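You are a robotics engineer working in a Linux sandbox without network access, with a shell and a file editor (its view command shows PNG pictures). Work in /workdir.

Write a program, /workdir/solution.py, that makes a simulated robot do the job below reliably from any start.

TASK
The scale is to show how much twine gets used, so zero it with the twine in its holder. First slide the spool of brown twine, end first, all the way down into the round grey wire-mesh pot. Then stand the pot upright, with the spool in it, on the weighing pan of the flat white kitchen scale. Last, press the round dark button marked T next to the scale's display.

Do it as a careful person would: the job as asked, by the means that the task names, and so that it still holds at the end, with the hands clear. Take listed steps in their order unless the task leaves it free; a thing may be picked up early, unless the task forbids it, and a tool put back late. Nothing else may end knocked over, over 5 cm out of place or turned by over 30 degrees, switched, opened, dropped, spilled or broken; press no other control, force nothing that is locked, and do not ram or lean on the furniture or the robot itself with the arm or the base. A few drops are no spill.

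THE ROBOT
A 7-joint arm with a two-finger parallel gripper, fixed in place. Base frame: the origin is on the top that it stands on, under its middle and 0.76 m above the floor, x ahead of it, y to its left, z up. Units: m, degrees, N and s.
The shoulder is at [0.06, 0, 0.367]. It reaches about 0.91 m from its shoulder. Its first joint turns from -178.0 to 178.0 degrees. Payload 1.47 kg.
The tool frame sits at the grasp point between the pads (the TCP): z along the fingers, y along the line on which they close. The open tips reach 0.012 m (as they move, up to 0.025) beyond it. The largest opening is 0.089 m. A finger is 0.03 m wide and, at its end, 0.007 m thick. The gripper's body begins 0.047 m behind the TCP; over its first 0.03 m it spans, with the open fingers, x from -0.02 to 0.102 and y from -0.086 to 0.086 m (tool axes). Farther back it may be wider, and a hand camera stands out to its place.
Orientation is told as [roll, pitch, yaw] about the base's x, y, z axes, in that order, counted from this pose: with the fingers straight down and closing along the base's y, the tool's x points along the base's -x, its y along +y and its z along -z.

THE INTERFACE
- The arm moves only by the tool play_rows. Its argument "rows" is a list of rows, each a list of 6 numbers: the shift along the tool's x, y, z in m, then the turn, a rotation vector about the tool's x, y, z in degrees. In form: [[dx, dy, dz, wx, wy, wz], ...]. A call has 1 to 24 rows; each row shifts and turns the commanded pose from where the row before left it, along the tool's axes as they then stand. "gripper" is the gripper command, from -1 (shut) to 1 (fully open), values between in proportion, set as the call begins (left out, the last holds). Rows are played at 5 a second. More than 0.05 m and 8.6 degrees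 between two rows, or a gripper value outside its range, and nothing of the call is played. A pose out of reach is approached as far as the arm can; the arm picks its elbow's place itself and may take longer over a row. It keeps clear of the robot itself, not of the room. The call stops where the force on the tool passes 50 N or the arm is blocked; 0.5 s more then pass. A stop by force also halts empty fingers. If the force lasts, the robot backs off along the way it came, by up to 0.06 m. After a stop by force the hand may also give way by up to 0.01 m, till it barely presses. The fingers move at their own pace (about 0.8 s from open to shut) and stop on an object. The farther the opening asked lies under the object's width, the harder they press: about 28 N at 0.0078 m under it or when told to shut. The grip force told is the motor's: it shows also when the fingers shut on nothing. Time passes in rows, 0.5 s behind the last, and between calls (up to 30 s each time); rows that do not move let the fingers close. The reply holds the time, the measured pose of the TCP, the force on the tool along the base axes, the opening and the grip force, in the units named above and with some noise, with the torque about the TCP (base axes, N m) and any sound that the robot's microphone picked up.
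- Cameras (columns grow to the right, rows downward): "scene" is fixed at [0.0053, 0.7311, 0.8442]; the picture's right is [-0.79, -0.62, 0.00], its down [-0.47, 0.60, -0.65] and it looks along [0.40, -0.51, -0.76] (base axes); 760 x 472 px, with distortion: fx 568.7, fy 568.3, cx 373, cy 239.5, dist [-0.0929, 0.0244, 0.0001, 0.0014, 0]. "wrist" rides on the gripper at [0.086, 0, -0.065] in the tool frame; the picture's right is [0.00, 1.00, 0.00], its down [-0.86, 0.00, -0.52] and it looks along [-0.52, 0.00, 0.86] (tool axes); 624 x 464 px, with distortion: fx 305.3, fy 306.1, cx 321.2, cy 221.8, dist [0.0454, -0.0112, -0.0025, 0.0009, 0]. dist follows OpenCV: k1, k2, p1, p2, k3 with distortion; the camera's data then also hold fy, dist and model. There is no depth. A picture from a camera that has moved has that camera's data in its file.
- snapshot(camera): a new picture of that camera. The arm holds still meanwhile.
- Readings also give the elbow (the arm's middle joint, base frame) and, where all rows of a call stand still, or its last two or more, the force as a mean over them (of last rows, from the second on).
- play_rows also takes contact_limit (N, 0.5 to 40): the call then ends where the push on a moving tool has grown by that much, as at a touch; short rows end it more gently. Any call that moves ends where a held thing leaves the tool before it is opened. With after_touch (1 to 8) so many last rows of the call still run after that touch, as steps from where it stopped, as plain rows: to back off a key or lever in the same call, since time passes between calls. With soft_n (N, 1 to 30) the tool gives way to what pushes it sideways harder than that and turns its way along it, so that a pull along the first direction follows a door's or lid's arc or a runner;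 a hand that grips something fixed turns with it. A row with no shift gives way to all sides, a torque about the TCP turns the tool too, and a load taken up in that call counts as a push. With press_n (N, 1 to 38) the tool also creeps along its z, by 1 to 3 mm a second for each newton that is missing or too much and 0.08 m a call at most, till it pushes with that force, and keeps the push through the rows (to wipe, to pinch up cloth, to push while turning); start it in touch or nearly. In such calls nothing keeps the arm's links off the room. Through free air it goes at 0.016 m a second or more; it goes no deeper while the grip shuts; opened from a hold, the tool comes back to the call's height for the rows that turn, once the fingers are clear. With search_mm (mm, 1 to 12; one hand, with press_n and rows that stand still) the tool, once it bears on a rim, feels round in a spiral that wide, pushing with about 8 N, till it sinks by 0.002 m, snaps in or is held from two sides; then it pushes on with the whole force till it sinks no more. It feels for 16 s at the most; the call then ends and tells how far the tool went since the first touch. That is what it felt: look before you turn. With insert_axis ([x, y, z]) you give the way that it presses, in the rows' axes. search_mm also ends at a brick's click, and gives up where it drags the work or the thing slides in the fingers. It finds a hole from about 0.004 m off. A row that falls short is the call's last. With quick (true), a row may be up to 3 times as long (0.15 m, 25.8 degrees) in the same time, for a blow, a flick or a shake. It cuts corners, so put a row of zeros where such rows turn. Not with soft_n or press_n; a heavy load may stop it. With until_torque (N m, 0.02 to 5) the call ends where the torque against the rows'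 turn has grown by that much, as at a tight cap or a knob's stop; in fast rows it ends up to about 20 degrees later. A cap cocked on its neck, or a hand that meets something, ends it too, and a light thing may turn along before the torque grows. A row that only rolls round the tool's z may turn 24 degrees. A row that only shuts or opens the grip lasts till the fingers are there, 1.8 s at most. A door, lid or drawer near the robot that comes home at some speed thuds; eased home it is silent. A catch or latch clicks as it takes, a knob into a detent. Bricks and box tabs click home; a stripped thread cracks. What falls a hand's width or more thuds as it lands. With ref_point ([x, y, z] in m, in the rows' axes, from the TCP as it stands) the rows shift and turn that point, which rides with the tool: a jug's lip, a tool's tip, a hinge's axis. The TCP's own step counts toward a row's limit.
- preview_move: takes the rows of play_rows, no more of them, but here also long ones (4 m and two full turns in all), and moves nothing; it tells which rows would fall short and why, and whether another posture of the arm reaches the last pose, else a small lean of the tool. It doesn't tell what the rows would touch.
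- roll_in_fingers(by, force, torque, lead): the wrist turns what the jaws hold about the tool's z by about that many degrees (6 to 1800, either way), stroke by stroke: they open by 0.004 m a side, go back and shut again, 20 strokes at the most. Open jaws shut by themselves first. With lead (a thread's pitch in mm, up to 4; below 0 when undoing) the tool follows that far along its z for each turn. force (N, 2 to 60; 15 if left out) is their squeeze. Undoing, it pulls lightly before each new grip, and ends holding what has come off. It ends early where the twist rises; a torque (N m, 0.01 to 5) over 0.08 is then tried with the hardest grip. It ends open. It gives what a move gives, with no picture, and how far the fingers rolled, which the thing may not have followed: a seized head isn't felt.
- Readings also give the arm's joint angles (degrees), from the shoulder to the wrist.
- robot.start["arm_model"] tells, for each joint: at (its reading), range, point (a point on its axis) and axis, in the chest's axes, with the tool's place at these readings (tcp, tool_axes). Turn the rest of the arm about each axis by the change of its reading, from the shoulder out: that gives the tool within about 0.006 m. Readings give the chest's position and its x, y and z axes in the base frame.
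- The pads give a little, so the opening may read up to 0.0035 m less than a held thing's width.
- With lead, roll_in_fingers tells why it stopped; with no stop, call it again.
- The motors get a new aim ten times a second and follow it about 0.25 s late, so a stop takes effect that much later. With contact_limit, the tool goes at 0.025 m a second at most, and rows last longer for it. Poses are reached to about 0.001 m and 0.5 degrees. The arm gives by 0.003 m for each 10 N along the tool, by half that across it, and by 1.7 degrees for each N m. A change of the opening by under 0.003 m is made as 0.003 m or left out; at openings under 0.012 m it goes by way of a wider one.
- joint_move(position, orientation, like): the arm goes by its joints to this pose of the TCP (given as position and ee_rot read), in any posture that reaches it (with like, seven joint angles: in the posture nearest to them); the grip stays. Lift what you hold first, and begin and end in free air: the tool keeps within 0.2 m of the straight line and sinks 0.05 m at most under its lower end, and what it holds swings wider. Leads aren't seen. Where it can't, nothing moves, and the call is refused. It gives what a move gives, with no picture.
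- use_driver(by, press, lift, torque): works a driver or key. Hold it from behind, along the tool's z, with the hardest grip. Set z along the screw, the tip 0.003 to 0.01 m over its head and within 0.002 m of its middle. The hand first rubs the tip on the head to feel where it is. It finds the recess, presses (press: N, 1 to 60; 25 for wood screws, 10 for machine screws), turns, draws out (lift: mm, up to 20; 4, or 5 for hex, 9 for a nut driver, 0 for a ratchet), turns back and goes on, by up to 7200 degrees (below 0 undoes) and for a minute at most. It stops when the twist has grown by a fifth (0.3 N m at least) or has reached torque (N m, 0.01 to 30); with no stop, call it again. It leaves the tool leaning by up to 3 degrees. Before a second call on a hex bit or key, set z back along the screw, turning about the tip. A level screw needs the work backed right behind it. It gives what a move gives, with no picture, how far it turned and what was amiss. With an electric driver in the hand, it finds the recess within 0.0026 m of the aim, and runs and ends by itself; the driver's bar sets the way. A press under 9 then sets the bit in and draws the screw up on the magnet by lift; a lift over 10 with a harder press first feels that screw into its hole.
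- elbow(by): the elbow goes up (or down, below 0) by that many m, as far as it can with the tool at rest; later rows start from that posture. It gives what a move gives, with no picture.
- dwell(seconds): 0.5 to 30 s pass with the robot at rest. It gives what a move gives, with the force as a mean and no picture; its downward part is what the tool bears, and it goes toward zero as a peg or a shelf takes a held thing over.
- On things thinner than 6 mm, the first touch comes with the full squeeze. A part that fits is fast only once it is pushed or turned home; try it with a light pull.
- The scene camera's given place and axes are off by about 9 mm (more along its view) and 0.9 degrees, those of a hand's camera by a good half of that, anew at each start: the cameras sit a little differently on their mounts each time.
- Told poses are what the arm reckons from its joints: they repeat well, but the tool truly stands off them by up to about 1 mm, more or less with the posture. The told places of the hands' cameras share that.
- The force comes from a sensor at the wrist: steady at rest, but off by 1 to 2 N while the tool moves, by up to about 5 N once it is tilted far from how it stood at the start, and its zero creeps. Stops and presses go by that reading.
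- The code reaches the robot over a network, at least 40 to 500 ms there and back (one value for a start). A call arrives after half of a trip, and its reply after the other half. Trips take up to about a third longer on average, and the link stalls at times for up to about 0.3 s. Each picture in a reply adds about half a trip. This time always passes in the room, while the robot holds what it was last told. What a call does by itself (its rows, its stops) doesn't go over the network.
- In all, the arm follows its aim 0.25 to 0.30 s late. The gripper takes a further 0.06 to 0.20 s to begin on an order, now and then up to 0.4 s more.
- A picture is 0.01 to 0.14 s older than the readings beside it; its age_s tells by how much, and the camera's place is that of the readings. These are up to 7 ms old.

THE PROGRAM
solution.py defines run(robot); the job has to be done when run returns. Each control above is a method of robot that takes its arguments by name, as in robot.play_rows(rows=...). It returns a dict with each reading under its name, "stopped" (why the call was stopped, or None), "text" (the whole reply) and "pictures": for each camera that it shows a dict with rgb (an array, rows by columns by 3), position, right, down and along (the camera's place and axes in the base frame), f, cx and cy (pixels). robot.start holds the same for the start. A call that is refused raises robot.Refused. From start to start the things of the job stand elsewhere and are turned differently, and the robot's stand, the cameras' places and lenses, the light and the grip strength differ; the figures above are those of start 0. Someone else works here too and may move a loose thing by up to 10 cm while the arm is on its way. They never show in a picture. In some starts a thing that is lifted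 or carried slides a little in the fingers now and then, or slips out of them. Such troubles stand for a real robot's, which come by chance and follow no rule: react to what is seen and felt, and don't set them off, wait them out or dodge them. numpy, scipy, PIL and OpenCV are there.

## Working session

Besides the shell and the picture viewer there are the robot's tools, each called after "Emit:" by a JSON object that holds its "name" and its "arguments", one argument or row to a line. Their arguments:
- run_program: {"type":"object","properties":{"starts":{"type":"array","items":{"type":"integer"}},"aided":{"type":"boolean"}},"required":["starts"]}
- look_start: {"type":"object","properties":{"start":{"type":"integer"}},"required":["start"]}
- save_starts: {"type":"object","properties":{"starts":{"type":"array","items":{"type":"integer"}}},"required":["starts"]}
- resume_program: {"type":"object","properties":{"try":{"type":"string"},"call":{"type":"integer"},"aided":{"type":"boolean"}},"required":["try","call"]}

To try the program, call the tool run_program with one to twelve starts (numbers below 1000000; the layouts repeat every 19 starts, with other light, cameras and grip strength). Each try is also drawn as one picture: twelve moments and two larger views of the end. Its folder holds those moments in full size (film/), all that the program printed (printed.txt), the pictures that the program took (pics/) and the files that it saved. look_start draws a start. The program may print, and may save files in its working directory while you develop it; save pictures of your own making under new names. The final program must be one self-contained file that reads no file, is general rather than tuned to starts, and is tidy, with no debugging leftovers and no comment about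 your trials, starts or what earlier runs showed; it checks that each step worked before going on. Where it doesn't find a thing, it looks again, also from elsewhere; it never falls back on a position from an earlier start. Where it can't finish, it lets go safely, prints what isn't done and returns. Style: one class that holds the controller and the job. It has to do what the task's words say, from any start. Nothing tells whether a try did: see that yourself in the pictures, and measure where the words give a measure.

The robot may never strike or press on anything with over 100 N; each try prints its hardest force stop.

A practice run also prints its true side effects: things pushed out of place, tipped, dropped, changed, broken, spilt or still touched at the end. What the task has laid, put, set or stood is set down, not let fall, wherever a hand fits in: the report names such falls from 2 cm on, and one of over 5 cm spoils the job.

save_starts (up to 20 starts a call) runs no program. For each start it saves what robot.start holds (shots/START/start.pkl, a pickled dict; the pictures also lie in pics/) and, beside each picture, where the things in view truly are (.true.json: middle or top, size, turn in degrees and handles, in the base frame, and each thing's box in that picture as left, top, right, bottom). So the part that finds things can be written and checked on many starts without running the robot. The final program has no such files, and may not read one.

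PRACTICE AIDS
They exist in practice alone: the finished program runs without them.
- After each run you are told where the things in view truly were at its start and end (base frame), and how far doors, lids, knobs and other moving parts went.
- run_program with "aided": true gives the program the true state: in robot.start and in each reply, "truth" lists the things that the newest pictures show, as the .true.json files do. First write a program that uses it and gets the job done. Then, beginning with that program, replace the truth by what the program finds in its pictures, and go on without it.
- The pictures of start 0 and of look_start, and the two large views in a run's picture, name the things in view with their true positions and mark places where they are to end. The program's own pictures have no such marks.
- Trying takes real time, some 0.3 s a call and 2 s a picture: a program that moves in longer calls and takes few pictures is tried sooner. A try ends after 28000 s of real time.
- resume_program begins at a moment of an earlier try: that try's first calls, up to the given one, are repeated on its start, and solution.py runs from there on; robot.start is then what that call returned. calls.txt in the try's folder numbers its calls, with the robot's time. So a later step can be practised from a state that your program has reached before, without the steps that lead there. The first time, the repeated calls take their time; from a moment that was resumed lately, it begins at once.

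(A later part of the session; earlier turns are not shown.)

Emit:
{"name": "run_program", "arguments": {
  "starts": [381,382,383,395,396,397,398,387,389,393,391,384]
}}

```text
start 381: the program ran to its end; ended at 147 s after 67 calls; force stops 0; side effects: none; picture: runs/026_start381/film.png
truly, at the start (base frame, m): cord spool middle [0.313, -0.209, 0.056], turned 173.0 degrees; pen pot middle [0.429, -0.324, 0.049], turned -62.0 degrees; kitchen scale pan top [0.513, -0.487, 0.018], turned -45.0 degrees; kitchen scale tare button middle [0.478, -0.599, 0.019], slid to -0.0 (shut 0.0, open 0.002)
truly, at the end (base frame, m): cord spool middle [0.516, -0.486, 0.078], turned 166.0 degrees; pen pot middle [0.517, -0.486, 0.067], turned -68.0 degrees; kitchen scale tare button middle [0.478, -0.599, 0.019], slid to -0.0 (shut 0.0, open 0.002); kitchen scale middle [0.5, -0.5, 0.009], turned -45.0 degrees; green and white spare braid middle [0.467, -0.247, 0.003], its own corners [[0.634, -0.434, 0.003], [0.654, -0.414, 0.003], [0.3, -0.061, 0.003], [0.28, -0.08, 0.003]], 100% lying open; length of red ribbon middle [0.512, -0.223, 0.0], its own corners [[0.658, -0.361, 0.0], [0.666, -0.351, 0.0], [0.367, -0.086, 0.0], [0.358, -0.096, 0.0]], 100% lying open; length of white cord middle [0.543, -0.161, 0.002]
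truly, parts that move: kitchen scale tare button slides from 0 (shut) to 2 (open) mm: -0 at the start, -0 to -0 on the way, -0 at the end; peg jaw turns from 0 (shut) to 14 (open) degrees: -0 at the start, -0 to -0 on the way, -0 at the end; peg jaw turns from 0 (shut) to 14 (open) degrees: -0 at the start, -0 to -0 on the way, -0 at the end; peg jaw turns from 0 (shut) to 14 (open) degrees: -0 at the start, -0 to -0 on the way, -0 at the end
Done: the spool is in the pot, the pot is on the pan, and the scale is zeroed.

start 382: the program ran to its end; ended at 146 s after 81 calls; force stops 0; side effects: none; picture: runs/026_start382/film.png
truly, at the start (base frame, m): cord spool middle [0.34, -0.078, 0.056], turned -141.0 degrees; pen pot middle [0.405, 0.034, 0.049], turned -115.0 degrees; kitchen scale pan top [0.669, 0.018, 0.018], turned 0.0 degrees; kitchen scale tare button middle [0.724, -0.086, 0.019], slid to -0.0 (shut 0.0, open 0.002); kitchen scale middle [0.669, 0.0, 0.009], turned 0.0 degrees
truly, at the end (base frame, m): cord spool middle [0.666, 0.017, 0.078], turned -122.0 degrees; pen pot middle [0.669, 0.019, 0.067], turned -124.0 degrees; kitchen scale tare button middle [0.724, -0.086, 0.019], slid to -0.0 (shut 0.0, open 0.002); kitchen scale middle [0.669, 0.0, 0.009], turned 0.0 degrees; green and white spare braid middle [0.505, 0.155, 0.003], its own corners [[0.755, 0.141, 0.003], [0.755, 0.169, 0.003], [0.255, 0.169, 0.003], [0.255, 0.141, 0.003]], 100% lying open; length of red ribbon middle [0.52, 0.204, 0.0], its own corners [[0.72, 0.21, 0.0], [0.719, 0.223, 0.0], [0.32, 0.198, 0.0], [0.321, 0.185, 0.0]], 100% lying open; length of white cord middle [0.498, 0.27, 0.002]
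truly, parts that move: kitchen scale tare button slides from 0 (shut) to 2 (open) mm: -0 at the start, -0 to -0 on the way, -0 at the end; peg jaw turns from 0 (shut) to 14 (open) degrees: -0 at the start, -0 to -0 on the way, -0 at the end; peg jaw turns from 0 (shut) to 14 (open) degrees: -0 at the start, -0 to -0 on the way, -0 at the end; peg jaw turns from 0 (shut) to 14 (open) degrees: -0 at the start, -0 to -0 on the way, -0 at the end
Done: the spool is in the pot, the pot is on the pan, and the scale is zeroed.

start 383: the program ran to its end; ended at 145 s after 83 calls; force stops 0; side effects: none; picture: runs/026_start383/film.png
truly, at the start (base frame, m): cord spool middle [0.255, -0.187, 0.056], turned -79.0 degrees; pen pot middle [0.24, -0.354, 0.049], turned -52.0 degrees; kitchen scale pan top [0.473, -0.447, 0.018], turned -45.0 degrees; kitchen scale tare button middle [0.438, -0.559, 0.019], slid to -0.0 (shut 0.0, open 0.002); kitchen scale middle [0.46, -0.459, 0.009], turned -45.0 degrees; red and white braid middle [0.429, 0.082, 0.087], its own corners [[0.283, 0.002, 0.003], [0.294, -0.024, 0.003], [0.511, 0.133, 0.03], [0.49, 0.152, 0.029]], 63% lying open; green and white spare braid middle [0.608, -0.389, 0.003], its own corners [[0.775, -0.575, 0.003], [0.795, -0.555, 0.003], [0.441, -0.202, 0.003], [0.422, -0.222, 0.003]], 100% lying open
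truly, at the end (base frame, m): cord spool middle [0.469, -0.443, 0.078], turned -87.0 degrees; pen pot middle [0.471, -0.445, 0.067], turned -39.0 degrees; kitchen scale tare button middle [0.438, -0.559, 0.019], slid to -0.0 (shut 0.0, open 0.002); kitchen scale middle [0.46, -0.459, 0.009], turned -45.0 degrees; green and white spare braid middle [0.608, -0.389, 0.003], its own corners [[0.775, -0.575, 0.003], [0.795, -0.555, 0.003], [0.441, -0.202, 0.003], [0.422, -0.222, 0.003]], 100% lying open; length of red ribbon middle [0.654, -0.365, 0.0], its own corners [[0.799, -0.502, 0.0], [0.808, -0.492, 0.0], [0.508, -0.227, 0.0], [0.499, -0.237, 0.0]], 100% lying open; length of white cord middle [0.685, -0.303, 0.002]
truly, parts that move: kitchen scale tare button slides from 0 (shut) to 2 (open) mm: -0 at the start, -0 to 0.9 on the way, -0 at the end; loaded glue stick slides from 0 (shut) to 100 (open) mm: 0 at the start, 0 to 0 on the way, 0 at the end; glue gun trigger turns from 0 (shut) to 22 (open) degrees: -0 at the start, -0 to -0 on the way, -0 at the end; feed collar slides from 0 (shut) to 6 (open) mm: -0 at the start, -0 to -0 on the way, -0 at the end; wire stand turns from 0 (shut) to 70 (open) degrees: -0 at the start, -0 to -0 on the way, -0 at the end
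Done: the spool is in the pot, the pot is on the pan, and the scale is zeroed.

start 395: the program ran to its end; ended at 124 s after 70 calls; force stops 0; side effects: none; picture: runs/026_start395/film.png
truly, at the start (base frame, m): cord spool middle [0.151, -0.213, 0.056], turned 60.0 degrees; pen pot middle [0.455, -0.394, 0.049], turned -159.0 degrees; kitchen scale pan top [0.567, -0.541, 0.018], turned -45.0 degrees; kitchen scale tare button middle [0.532, -0.653, 0.019], slid to -0.0 (shut 0.0, open 0.002); kitchen scale middle [0.554, -0.553, 0.009], turned -45.0 degrees
truly, at the end (base frame, m): cord spool middle [0.567, -0.542, 0.078], turned 78.0 degrees; pen pot middle [0.567, -0.541, 0.067], turned -166.0 degrees; kitchen scale pan top [0.567, -0.541, 0.018], turned -45.0 degrees; kitchen scale tare button middle [0.532, -0.653, 0.019], slid to -0.0 (shut 0.0, open 0.002); kitchen scale middle [0.554, -0.553, 0.009], turned -45.0 degrees; green and white spare braid middle [0.75, -0.53, 0.003], its own corners [[0.917, -0.717, 0.003], [0.936, -0.697, 0.003], [0.583, -0.343, 0.003], [0.563, -0.363, 0.003]], 100% lying open; length of red ribbon middle [0.795, -0.506, 0.0], its own corners [[0.94, -0.643, 0.0], [0.949, -0.633, 0.0], [0.65, -0.369, 0.0], [0.641, -0.378, 0.0]], 100% lying open; length of white cord middle [0.826, -0.444, 0.002]; clothes peg middle [0.878, -0.371, 0.005], turned 95.0 degrees; peg jaw middle [0.884, -0.366, 0.005], turned to -0.0 degrees (shut 0.0, open 14.0)
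truly, parts that move: kitchen scale tare button slides from 0 (shut) to 2 (open) mm: -0 at the start, -0 to -0 on the way, -0 at the end; loaded glue stick slides from 0 (shut) to 100 (open) mm: 0 at the start, 0 to 0 on the way, 0 at the end; glue gun switch slides from 0 (shut) to 7 (open) mm: 7 at the start, 7 to 7 on the way, 7 at the end; wire stand turns from 0 (shut) to 70 (open) degrees: -0 at the start, -0 to -0 on the way, -0 at the end; peg jaw turns from 0 (shut) to 14 (open) degrees: -0 at the start, -0 to -0 on the way, -0 at the end
Done: the spool is in the pot, the pot is on the pan, and the scale is zeroed.

start 396: the program ran to its end; ended at 201 s after 118 calls; force stops 0; side effects: none; picture: runs/026_start396/film.png
truly, at the start (base frame, m): cord spool middle [0.021, 0.567, 0.056], turned -1.0 degrees; pen pot middle [0.064, 0.284, 0.049], turned -20.0 degrees; kitchen scale pan top [-0.018, 0.735, 0.018], turned 90.0 degrees; kitchen scale tare button middle [0.086, 0.79, 0.019], slid to -0.0 (shut 0.0, open 0.002)
truly, at the end (base frame, m): cord spool middle [0.021, 0.567, 0.056], turned -1.0 degrees; pen pot middle [0.064, 0.284, 0.049], turned -20.0 degrees; kitchen scale pan top [-0.018, 0.735, 0.018], turned 90.0 degrees; kitchen scale tare button middle [0.086, 0.79, 0.019], slid to -0.0 (shut 0.0, open 0.002); kitchen scale middle [0.0, 0.735, 0.009], turned 90.0 degrees; green and white spare braid middle [-0.155, 0.605, 0.003], its own corners [[-0.141, 0.855, 0.003], [-0.169, 0.855, 0.003], [-0.169, 0.355, 0.003], [-0.141, 0.355, 0.003]], 100% lying open; length of red ribbon middle [-0.204, 0.62, 0.0], its own corners [[-0.21, 0.82, 0.0], [-0.223, 0.819, 0.0], [-0.199, 0.42, 0.0], [-0.185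, 0.421, 0.0]], 100% lying open
truly, parts that move: kitchen scale tare button slides from 0 (shut) to 2 (open) mm: -0 at the start, -0 to -0 on the way, -0 at the end; loaded glue stick slides from 0 (shut) to 100 (open) mm: 0 at the start, 0 to 0 on the way, 0 at the end; glue gun switch slides from 0 (shut) to 7 (open) mm: 7 at the start, 7 to 7 on the way, 7 at the end; feed collar slides from 0 (shut) to 6 (open) mm: -0 at the start, -0 to -0 on the way, -0 at the end; glue gun trigger turns from 0 (shut) to 22 (open) degrees: -0 at the start, -0 to -0 on the way, -0 at the end
Stopped, because the scale is nowhere to be seen. Not done: put the spool into the pot; stand the pot on the pan; zero the scale.

start 397: the program ran to its end; ended at 128 s after 70 calls; force stops 0; side effects: none; picture: runs/026_start397/film.png
truly, at the start (base frame, m): cord spool middle [0.494, 0.098, 0.056], turned -171.0 degrees; pen pot middle [0.374, 0.063, 0.049], turned -172.0 degrees; kitchen scale pan top [0.792, -0.032, 0.018], turned 0.0 degrees; kitchen scale tare button middle [0.847, -0.136, 0.019], slid to -0.0 (shut 0.0, open 0.002); kitchen scale middle [0.792, -0.05, 0.009], turned 0.0 degrees
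truly, at the end (base frame, m): cord spool middle [0.789, -0.029, 0.078], turned -163.0 degrees; pen pot middle [0.79, -0.031, 0.067], turned -167.0 degrees; kitchen scale pan top [0.792, -0.032, 0.018], turned 0.0 degrees; kitchen scale tare button middle [0.847, -0.136, 0.019], slid to -0.0 (shut 0.0, open 0.002); kitchen scale middle [0.792, -0.05, 0.009], turned 0.0 degrees; green and white spare braid middle [0.855, 0.105, 0.003], its own corners [[1.105, 0.091, 0.003], [1.105, 0.119, 0.003], [0.605, 0.119, 0.003], [0.605, 0.091, 0.003]], 100% lying open; length of red ribbon middle [0.87, 0.154, 0.0], its own corners [[1.07, 0.16, 0.0], [1.069, 0.173, 0.0], [0.67, 0.148, 0.0], [0.671, 0.135, 0.0]], 100% lying open; length of white cord middle [0.848, 0.22, 0.002]; clothes peg middle [0.833, 0.308, 0.005], turned 140.0 degrees; peg jaw middle [0.834, 0.316, 0.005], turned to -0.0 degrees (shut 0.0, open 14.0)
truly, parts that move: kitchen scale tare button slides from 0 (shut) to 2 (open) mm: -0 at the start, -0 to -0 on the way, -0 at the end; loaded glue stick slides from 0 (shut) to 100 (open) mm: 0 at the start, 0 to 0 on the way, 0 at the end; glue gun switch slides from 0 (shut) to 7 (open) mm: 7 at the start, 7 to 7 on the way, 7 at the end; glue gun trigger turns from 0 (shut) to 22 (open) degrees: -0 at the start, -0 to -0 on the way, -0 at the end; feed collar slides from 0 (shut) to 6 (open) mm: -0 at the start, -0 to -0 on the way, -0 at the end; wire stand turns from 0 (shut) to 70 (open) degrees: -0 at the start, -0 to -0 on the way, -0 at the end; peg jaw turns from 0 (shut) to 14 (open) degrees: -0 at the start, -0 to -0 on the way, -0 at the end; peg jaw turns from 0 (shut) to 14 (open) degrees: -0 at the start, -0 to -0 on the way, -0 at the end
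Done: the spool is in the pot, the pot is on the pan, and the scale is zeroed.

start 398: the program ran to its end; ended at 163 s after 76 calls; force stops 0; side effects: none; picture: runs/026_start398/film.png
truly, at the start (base frame, m): cord spool middle [-0.004, -0.184, 0.056], turned -72.0 degrees; pen pot middle [0.209, 0.14, 0.049], turned 143.0 degrees; kitchen scale pan top [0.41, 0.226, 0.018], turned 45.0 degrees; kitchen scale tare button middle [0.523, 0.192, 0.019], slid to -0.0 (shut 0.0, open 0.002); length of white cord middle [0.162, 0.402, 0.002]; length of red ribbon middle [0.224, 0.37, 0.0], its own corners [[0.361, 0.516, 0.0], [0.351, 0.525, 0.0], [0.086, 0.225, 0.0], [0.096, 0.216, 0.0]], 100% lying open; green and white spare braid middle [0.248, 0.325, 0.003], its own corners [[0.434, 0.492, 0.003], [0.414, 0.512, 0.003], [0.061, 0.158, 0.003], [0.081, 0.139, 0.003]], 100% lying open; clothes peg middle [0.089, 0.453, 0.005], turned -175.0 degrees; peg jaw middle [0.084, 0.46, 0.005], turned to -0.0 degrees (shut 0.0, open 14.0); clothes peg middle [0.073, 0.539, 0.005], turned -67.0 degrees; peg jaw middle [0.069, 0.532, 0.005], turned to -0.0 degrees (shut 0.0, open 14.0); ribbon bow middle [-0.039, 0.496, 0.008], turned 160.0 degrees; peg jaw middle [0.018, 0.563, 0.005], turned to -0.0 degrees (shut 0.0, open 14.0); ribbon rose middle [-0.077, 0.45, 0.01], turned 78.0 degrees; kitchen scale middle [0.423, 0.213, 0.009], turned 45.0 degrees; clothes peg middle [0.01, 0.562, 0.005], turned 62.0 degrees
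truly, at the end (base frame, m): cord spool middle [0.408, 0.225, 0.078], turned 75.0 degrees; pen pot middle [0.409, 0.225, 0.067], turned 137.0 degrees; kitchen scale tare button middle [0.523, 0.192, 0.019], slid to -0.0 (shut 0.0, open 0.002); kitchen scale middle [0.423, 0.213, 0.009], turned 45.0 degrees; green and white spare braid middle [0.248, 0.325, 0.003], its own corners [[0.434, 0.492, 0.003], [0.414, 0.512, 0.003], [0.061, 0.158, 0.003], [0.081, 0.139, 0.003]], 100% lying open; length of red ribbon middle [0.224, 0.37, 0.0], its own corners [[0.361, 0.516, 0.0], [0.351, 0.525, 0.0], [0.086, 0.225, 0.0], [0.096, 0.216, 0.0]], 100% lying open; length of white cord middle [0.162, 0.402, 0.002]
truly, parts that move: kitchen scale tare button slides from 0 (shut) to 2 (open) mm: -0 at the start, -0 to -0 on the way, -0 at the end; peg jaw turns from 0 (shut) to 14 (open) degrees: -0 at the start, -0 to -0 on the way, -0 at the end; peg jaw turns from 0 (shut) to 14 (open) degrees: -0 at the start, -0 to -0 on the way, -0 at the end; peg jaw turns from 0 (shut) to 14 (open) degrees: -0 at the start, -0 to -0 on the way, -0 at the end; peg jaw turns from 0 (shut) to 14 (open) degrees: -0 at the start, -0 to -0 on the way, -0 at the end; loaded glue stick slides from 0 (shut) to 100 (open) mm: 0 at the start, 0 to 0 on the way, 0 at the end; glue gun trigger turns from 0 (shut) to 22 (open) degrees: -0 at the start, -0 to -0 on the way, -0 at the end; feed collar slides from 0 (shut) to 6 (open) mm: -0 at the start, -0 to -0 on the way, -0 at the end
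Done: the spool is in the pot, the pot is on the pan, and the scale is zeroed.

start 387: the program ran to its end; ended at 193 s after 117 calls; force stops 0; side effects: none; picture: runs/026_start387/film.png
truly, at the start (base frame, m): cord spool middle [0.282, -0.088, 0.056], turned -31.0 degrees; pen pot middle [0.386, -0.092, 0.049], turned -99.0 degrees; kitchen scale pan top [0.749, 0.018, 0.018], turned 0.0 degrees; kitchen scale tare button middle [0.804, -0.086, 0.019], slid to -0.0 (shut 0.0, open 0.002); green and white spare braid middle [0.605, 0.155, 0.003], its own corners [[0.855, 0.141, 0.003], [0.855, 0.169, 0.003], [0.355, 0.169, 0.003], [0.355, 0.141, 0.003]], 100% lying open; red and white braid middle [0.145, 0.362, 0.087], its own corners [[0.099, 0.202, 0.003], [0.125, 0.191, 0.003], [0.167, 0.455, 0.03], [0.139, 0.454, 0.029]], 63% lying open; length of red ribbon middle [0.62, 0.204, 0.0], its own corners [[0.82, 0.21, 0.0], [0.819, 0.223, 0.0], [0.42, 0.198, 0.0], [0.421, 0.185, 0.0]], 100% lying open; length of white cord middle [0.598, 0.27, 0.002]; flat-back pearl middle [0.402, 0.427, 0.006], turned 0.0 degrees; clothes peg middle [0.583, 0.358, 0.005], turned 140.0 degrees; flat-back pearl middle [0.478, 0.424, 0.006], turned 0.0 degrees; flat-back pearl middle [0.44, 0.439, 0.006], turned 0.0 degrees; unfinished rope basket middle [0.111, 0.397, 0.089], turned -178.0 degrees; peg jaw middle [0.584, 0.366, 0.005], turned to -0.0 degrees (shut 0.0, open 14.0)
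truly, at the end (base frame, m): cord spool middle [0.746, 0.017, 0.078], turned -4.0 degrees; pen pot middle [0.748, 0.018, 0.067], turned -75.0 degrees; kitchen scale tare button middle [0.804, -0.086, 0.019], slid to -0.0 (shut 0.0, open 0.002); kitchen scale middle [0.749, 0.0, 0.009], turned 0.0 degrees; green and white spare braid middle [0.605, 0.155, 0.003], its own corners [[0.855, 0.141, 0.003], [0.855, 0.169, 0.003], [0.355, 0.169, 0.003], [0.355, 0.141, 0.003]], 100% lying open; length of red ribbon middle [0.62, 0.204, 0.0], its own corners [[0.82, 0.21, 0.0], [0.819, 0.223, 0.0], [0.42, 0.198, 0.0], [0.421, 0.185, 0.0]], 100% lying open; length of white cord middle [0.598, 0.27, 0.002]; clothes peg middle [0.583, 0.358, 0.005], turned 140.0 degrees; peg jaw middle [0.584, 0.366, 0.005], turned to -0.0 degrees (shut 0.0, open 14.0)
truly, parts that move: kitchen scale tare button slides from 0 (shut) to 2 (open) mm: -0 at the start, -0 to 0.9 on the way, -0 at the end; peg jaw turns from 0 (shut) to 14 (open) degrees: -0 at the start, -0 to -0 on the way, -0 at the end; peg jaw turns from 0 (shut) to 14 (open) degrees: -0 at the start, -0 to -0 on the way, -0 at the end; peg jaw turns from 0 (shut) to 14 (open) degrees: -0 at the start, -0 to -0 on the way, -0 at the end
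Done: the spool is in the pot, the pot is on the pan, and the scale is zeroed.

start 389: the program ran to its end; ended at 164 s after 84 calls; force stops 0; side effects: none; picture: runs/026_start389/film.png
truly, at the start (base frame, m): cord spool middle [0.279, 0.351, 0.056], turned 94.0 degrees; pen pot middle [0.361, 0.27, 0.049], turned -3.0 degrees; kitchen scale pan top [0.546, 0.571, 0.018], turned 45.0 degrees; kitchen scale tare button middle [0.658, 0.537, 0.019], slid to -0.0 (shut 0.0, open 0.002); green and white spare braid middle [0.318, 0.537, 0.003], its own corners [[0.505, 0.704, 0.003], [0.485, 0.724, 0.003], [0.132, 0.37, 0.003], [0.151, 0.351, 0.003]], 100% lying open; length of red ribbon middle [0.294, 0.583, 0.0], its own corners [[0.432, 0.728, 0.0], [0.422, 0.737, 0.0], [0.157, 0.437, 0.0], [0.167, 0.428, 0.0]], 100% lying open; kitchen scale middle [0.559, 0.558, 0.009], turned 45.0 degrees; length of white cord middle [0.232, 0.614, 0.002]
truly, at the end (base frame, m): cord spool middle [0.548, 0.571, 0.078], turned 71.0 degrees; pen pot middle [0.548, 0.57, 0.067], turned 4.0 degrees; kitchen scale tare button middle [0.658, 0.537, 0.019], slid to -0.0 (shut 0.0, open 0.002); kitchen scale middle [0.559, 0.558, 0.009], turned 45.0 degrees; green and white spare braid middle [0.318, 0.537, 0.003], its own corners [[0.505, 0.704, 0.003], [0.485, 0.724, 0.003], [0.132, 0.37, 0.003], [0.151, 0.351, 0.003]], 100% lying open; length of red ribbon middle [0.294, 0.583, 0.0], its own corners [[0.432, 0.728, 0.0], [0.422, 0.737, 0.0], [0.157, 0.437, 0.0], [0.167, 0.428, 0.0]], 100% lying open; length of white cord middle [0.232, 0.614, 0.002]
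truly, parts that move: kitchen scale tare button slides from 0 (shut) to 2 (open) mm: -0 at the start, -0 to -0 on the way, -0 at the end; peg jaw turns from 0 (shut) to 14 (open) degrees: -0 at the start, -0 to -0 on the way, -0 at the end; peg jaw turns from 0 (shut) to 14 (open) degrees: -0 at the start, -0 to -0 on the way, -0 at the end; peg jaw turns from 0 (shut) to 14 (open) degrees: -0 at the start, -0 to -0 on the way, -0 at the end
Done: the spool is in the pot, the pot is on the pan, and the scale is zeroed.

start 393: the program ran to its end; ended at 141 s after 73 calls; force stops 0; side effects: none; picture: runs/026_start393/film.png
truly, at the start (base frame, m): cord spool middle [0.258, 0.06, 0.056], turned 165.0 degrees; pen pot middle [0.323, 0.16, 0.049], turned 47.0 degrees; kitchen scale pan top [0.544, 0.498, 0.018], turned 45.0 degrees; kitchen scale tare button middle [0.656, 0.464, 0.019], slid to -0.0 (shut 0.0, open 0.002); red and white braid middle [0.059, 0.5, 0.087], its own corners [[0.14, 0.354, 0.003], [0.165, 0.364, 0.003], [0.008, 0.581, 0.03], [-0.01, 0.561, 0.029]], 63% lying open; loaded glue stick middle [-0.026, 0.282, 0.113], slid to 0.0 (shut 0.0, open 0.1); kitchen scale middle [0.557, 0.486, 0.009], turned 45.0 degrees; unfinished rope basket middle [0.01, 0.501, 0.089], turned -133.0 degrees; glue gun middle [-0.047, 0.313, 0.066], turned 45.0 degrees
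truly, at the end (base frame, m): cord spool middle [0.546, 0.498, 0.078], turned -169.0 degrees; pen pot middle [0.545, 0.498, 0.067], turned 62.0 degrees; kitchen scale pan top [0.544, 0.498, 0.018], turned 45.0 degrees; kitchen scale tare button middle [0.656, 0.464, 0.019], slid to -0.0 (shut 0.0, open 0.002); kitchen scale middle [0.557, 0.486, 0.009], turned 45.0 degrees; green and white spare braid middle [0.53, 0.679, 0.003], its own corners [[0.717, 0.846, 0.003], [0.697, 0.865, 0.003], [0.344, 0.512, 0.003], [0.364, 0.492, 0.003]], 100% lying open; length of red ribbon middle [0.506, 0.724, 0.0], its own corners [[0.644, 0.869, 0.0], [0.634, 0.878, 0.0], [0.369, 0.579, 0.0], [0.379, 0.57, 0.0]], 100% lying open; length of white cord middle [0.444, 0.755, 0.002]; clothes peg middle [0.372, 0.807, 0.005], turned -175.0 degrees; peg jaw middle [0.367, 0.813, 0.005], turned to -0.0 degrees (shut 0.0, open 14.0)
truly, parts that move: kitchen scale tare button slides from 0 (shut) to 2 (open) mm: -0 at the start, -0 to 1.2 on the way, -0 at the end; loaded glue stick slides from 0 (shut) to 100 (open) mm: 0 at the start, 0 to 0 on the way, 0 at the end; glue gun switch slides from 0 (shut) to 7 (open) mm: 7 at the start, 7 to 7 on the way, 7 at the end; peg jaw turns from 0 (shut) to 14 (open) degrees: -0 at the start, -0 to -0 on the way, -0 at the end; peg jaw turns from 0 (shut) to 14 (open) degrees: -0 at the start, -0 to -0 on the way, -0 at the end; peg jaw turns from 0 (shut) to 14 (open) degrees: -0 at the start, -0 to -0 on the way, -0 at the end
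Done: the spool is in the pot, the pot is on the pan, and the scale is zeroed.

start 391: the program ran to its end; ended at 127 s after 71 calls; force stops 0; side effects: none; picture: runs/026_start391/film.png
truly, at the start (base frame, m): cord spool middle [0.343, -0.159, 0.056], turned 158.0 degrees; pen pot middle [0.155, -0.264, 0.049], turned 100.0 degrees; kitchen scale pan top [0.519, -0.493, 0.018], turned -45.0 degrees; kitchen scale tare button middle [0.484, -0.605, 0.019], slid to -0.0 (shut 0.0, open 0.002); red and white braid middle [0.465, 0.047, 0.087], its own corners [[0.318, -0.033, 0.003], [0.329, -0.059, 0.003], [0.546, 0.098, 0.03], [0.525, 0.117, 0.029]], 63% lying open; unfinished rope basket middle [0.465, 0.096, 0.089], turned 137.0 degrees; loaded glue stick middle [0.247, 0.133, 0.113], slid to 0.0 (shut 0.0, open 0.1); flat-back pearl middle [0.692, -0.088, 0.006], turned -45.0 degrees; ribbon rose middle [0.709, -0.054, 0.01], turned 49.0 degrees; glue gun middle [0.277, 0.153, 0.066], turned -45.0 degrees; flat-back pearl middle [0.728, -0.106, 0.006], turned -45.0 degrees; ribbon rose middle [0.735, -0.068, 0.01], turned 62.0 degrees; cord offcut middle [0.345, 0.16, 0.003], turned -45.0 degrees; flat-back pearl middle [0.744, -0.144, 0.006], turned -45.0 degrees; ribbon bow middle [0.751, -0.027, 0.008], turned -17.0 degrees; ribbon rose middle [0.769, -0.099, 0.01], turned -12.0 degrees
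truly, at the end (base frame, m): cord spool middle [0.515, -0.491, 0.078], turned 139.0 degrees; pen pot middle [0.517, -0.49, 0.067], turned 118.0 degrees; kitchen scale pan top [0.519, -0.493, 0.018], turned -45.0 degrees; kitchen scale tare button middle [0.484, -0.605, 0.019], slid to -0.0 (shut 0.0, open 0.002); kitchen scale middle [0.506, -0.505, 0.009], turned -45.0 degrees; green and white spare braid middle [0.644, -0.424, 0.003], its own corners [[0.811, -0.611, 0.003], [0.83, -0.591, 0.003], [0.477, -0.237, 0.003], [0.457, -0.257, 0.003]], 100% lying open; length of red ribbon middle [0.689, -0.4, 0.0], its own corners [[0.834, -0.537, 0.0], [0.843, -0.527, 0.0], [0.543, -0.263, 0.0], [0.535, -0.272, 0.0]], 100% lying open; length of white cord middle [0.72, -0.338, 0.002]; clothes peg middle [0.772, -0.265, 0.005], turned 95.0 degrees; peg jaw middle [0.778, -0.26, 0.005], turned to -0.0 degrees (shut 0.0, open 14.0)
truly, parts that move: kitchen scale tare button slides from 0 (shut) to 2 (open) mm: -0 at the start, -0 to 1.4 on the way, -0 at the end; loaded glue stick slides from 0 (shut) to 100 (open) mm: 0 at the start, 0 to 0 on the way, 0 at the end; glue gun switch slides from 0 (shut) to 7 (open) mm: 7 at the start, 7 to 7 on the way, 7 at the end; glue gun trigger turns from 0 (shut) to 22 (open) degrees: -0 at the start, -0 to -0 on the way, -0 at the end; feed collar slides from 0 (shut) to 6 (open) mm: -0 at the start, -0 to -0 on the way, -0 at the end; wire stand turns from 0 (shut) to 70 (open) degrees: -0 at the start, -0 to -0 on the way, -0 at the end; peg jaw turns from 0 (shut) to 14 (open) degrees: -0 at the start, -0 to -0 on the way, -0 at the end; peg jaw turns from 0 (shut) to 14 (open) degrees: -0 at the start, -0 to -0 on the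 way, -0 at the end
Done: the spool is in the pot, the pot is on the pan, and the scale is zeroed.

start 384: the program ran to its end; ended at 126 s after 66 calls; force stops 0; side effects: none; picture: runs/026_start384/film.png
truly, at the start (base frame, m): cord spool middle [0.252, 0.047, 0.056], turned -124.0 degrees; pen pot middle [0.631, -0.052, 0.049], turned -118.0 degrees; kitchen scale pan top [0.845, 0.018, 0.018], turned 0.0 degrees; kitchen scale tare button middle [0.9, -0.086, 0.019], slid to -0.0 (shut 0.0, open 0.002); loaded glue stick middle [0.231, 0.268, 0.113], slid to 0.0 (shut 0.0, open 0.1); glue gun switch middle [0.253, 0.274, 0.079], slid to 0.007 (shut 0.0, open 0.007); feed collar middle [0.212, 0.314, 0.081], slid to -0.0 (shut 0.0, open 0.006); glue gun middle [0.238, 0.305, 0.066], turned 0.0 degrees; unfinished rope basket middle [0.411, 0.397, 0.089], turned -178.0 degrees; red and white braid middle [0.445, 0.362, 0.087], its own corners [[0.399, 0.202, 0.003], [0.425, 0.191, 0.003], [0.467, 0.455, 0.03], [0.439, 0.454, 0.029]], 63% lying open; cord offcut middle [0.282, 0.279, 0.002], turned 0.0 degrees; cord offcut middle [0.284, 0.292, 0.002], turned 0.0 degrees; cord offcut middle [0.281, 0.357, 0.003], turned 0.0 degrees; cord offcut middle [0.232, 0.358, 0.002], turned 0.0 degrees; ribbon scrap middle [0.239, 0.37, 0.0], its own corners [[0.233, 0.361, 0.0], [0.246, 0.361, 0.0], [0.246, 0.38, 0.0], [0.233, 0.38, 0.0]], 100% lying open; wire stand middle [0.2, 0.355, 0.005], turned to -0.0 degrees (shut 0.0, open 70.0)
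truly, at the end (base frame, m): cord spool middle [0.848, 0.02, 0.078], turned -127.0 degrees; pen pot middle [0.845, 0.019, 0.067], turned -104.0 degrees; kitchen scale pan top [0.845, 0.018, 0.018], turned 0.0 degrees; kitchen scale tare button middle [0.9, -0.086, 0.019], slid to -0.0 (shut 0.0, open 0.002); kitchen scale middle [0.845, 0.0, 0.009], turned 0.0 degrees; green and white spare braid middle [0.905, 0.155, 0.003], its own corners [[1.155, 0.141, 0.003], [1.155, 0.169, 0.003], [0.655, 0.169, 0.003], [0.655, 0.141, 0.003]], 100% lying open; length of red ribbon middle [0.92, 0.204, 0.0], its own corners [[1.12, 0.21, 0.0], [1.119, 0.223, 0.0], [0.72, 0.198, 0.0], [0.721, 0.185, 0.0]], 100% lying open; length of white cord middle [0.898, 0.27, 0.002]
truly, parts that move: kitchen scale tare button slides from 0 (shut) to 2 (open) mm: -0 at the start, -0 to -0 on the way, -0 at the end; loaded glue stick slides from 0 (shut) to 100 (open) mm: 0 at the start, 0 to 0 on the way, 0 at the end; glue gun switch slides from 0 (shut) to 7 (open) mm: 7 at the start, 7 to 7 on the way, 7 at the end; feed collar slides from 0 (shut) to 6 (open) mm: -0 at the start, -0 to -0 on the way, -0 at the end; wire stand turns from 0 (shut) to 70 (open) degrees: -0 at the start, -0 to -0 on the way, -0 at the end
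Done: the spool is in the pot, the pot is on the pan, and the scale is zeroed.
```

```bash
cd /workdir; ls; ls runs/026_start396 runs/026_start396/pics; cat runs/026_start396/printed.txt; cat runs/026_start396/calls.txt | head -40
```

```text
pics
runs
shots
solution.py
start0
work
runs/026_start396:
calls.txt
film
film.png
pics
printed.txt
solution.py

runs/026_start396/pics:
000_scene.json
000_scene.png
000_wrist.json
000_wrist.png
005_wrist.json
005_wrist.png
008_wrist.json
008_wrist.png
012_wrist.json
012_wrist.png
015_wrist.json
015_wrist.png
019_wrist.json
019_wrist.png
020_scene.json
020_scene.png
022_wrist.json
022_wrist.png
024_wrist.json
024_wrist.png
037_wrist.json
037_wrist.png
045_wrist.json
045_wrist.png
048_wrist.json
048_wrist.png
049_scene.json
049_scene.png
051_wrist.json
051_wrist.png
062_wrist.json
062_wrist.png
063_scene.json
063_scene.png
071_wrist.json
071_wrist.png
079_wrist.json
079_wrist.png
080_scene.json
080_scene.png
088_wrist.json
088_wrist.png
097_wrist.json
097_wrist.png
098_scene.json
098_scene.png
105_wrist.json
105_wrist.png
115_wrist.json
115_wrist.png
116_scene.json
116_scene.png
124_wrist.json
124_wrist.png
133_wrist.json
133_wrist.png
134_scene.json
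134_scene.png
143_wrist.json
143_wrist.png
Stopped, because the scale is nowhere to be seen. Not done: put the spool into the pot; stand the pot on the pan; zero the scale.
1 4.3 s play_rows
2 7.5 s joint_move
3 9.5 s play_rows
4 9.7 s snapshot
5 14.0 s play_rows
6 14.2 s snapshot
7 19.9 s play_rows
8 20.8 s play_rows
9 21.0 s snapshot
10 27.3 s play_rows
11 27.5 s snapshot
12 29.7 s play_rows
13 30.6 s play_rows
14 31.7 s play_rows
15 31.9 s snapshot
16 32.9 s snapshot
17 35.1 s play_rows
18 35.3 s snapshot
19 37.0 s play_rows
20 37.1 s snapshot
21 38.9 s play_rows
22 40.9 s joint_move
23 44.7 s play_rows
24 45.6 s play_rows
25 46.6 s play_rows
26 47.5 s play_rows
27 48.7 s play_rows
28 49.7 s play_rows
29 49.9 s snapshot
30 51.9 s play_rows
31 52.8 s play_rows
32 55.9 s joint_move
33 58.0 s play_rows
34 58.2 s snapshot
35 61.8 s play_rows
36 62.0 s snapshot
37 62.9 s snapshot
38 65.4 s play_rows
39 65.6 s snapshot
40 70.4 s play_rows
```

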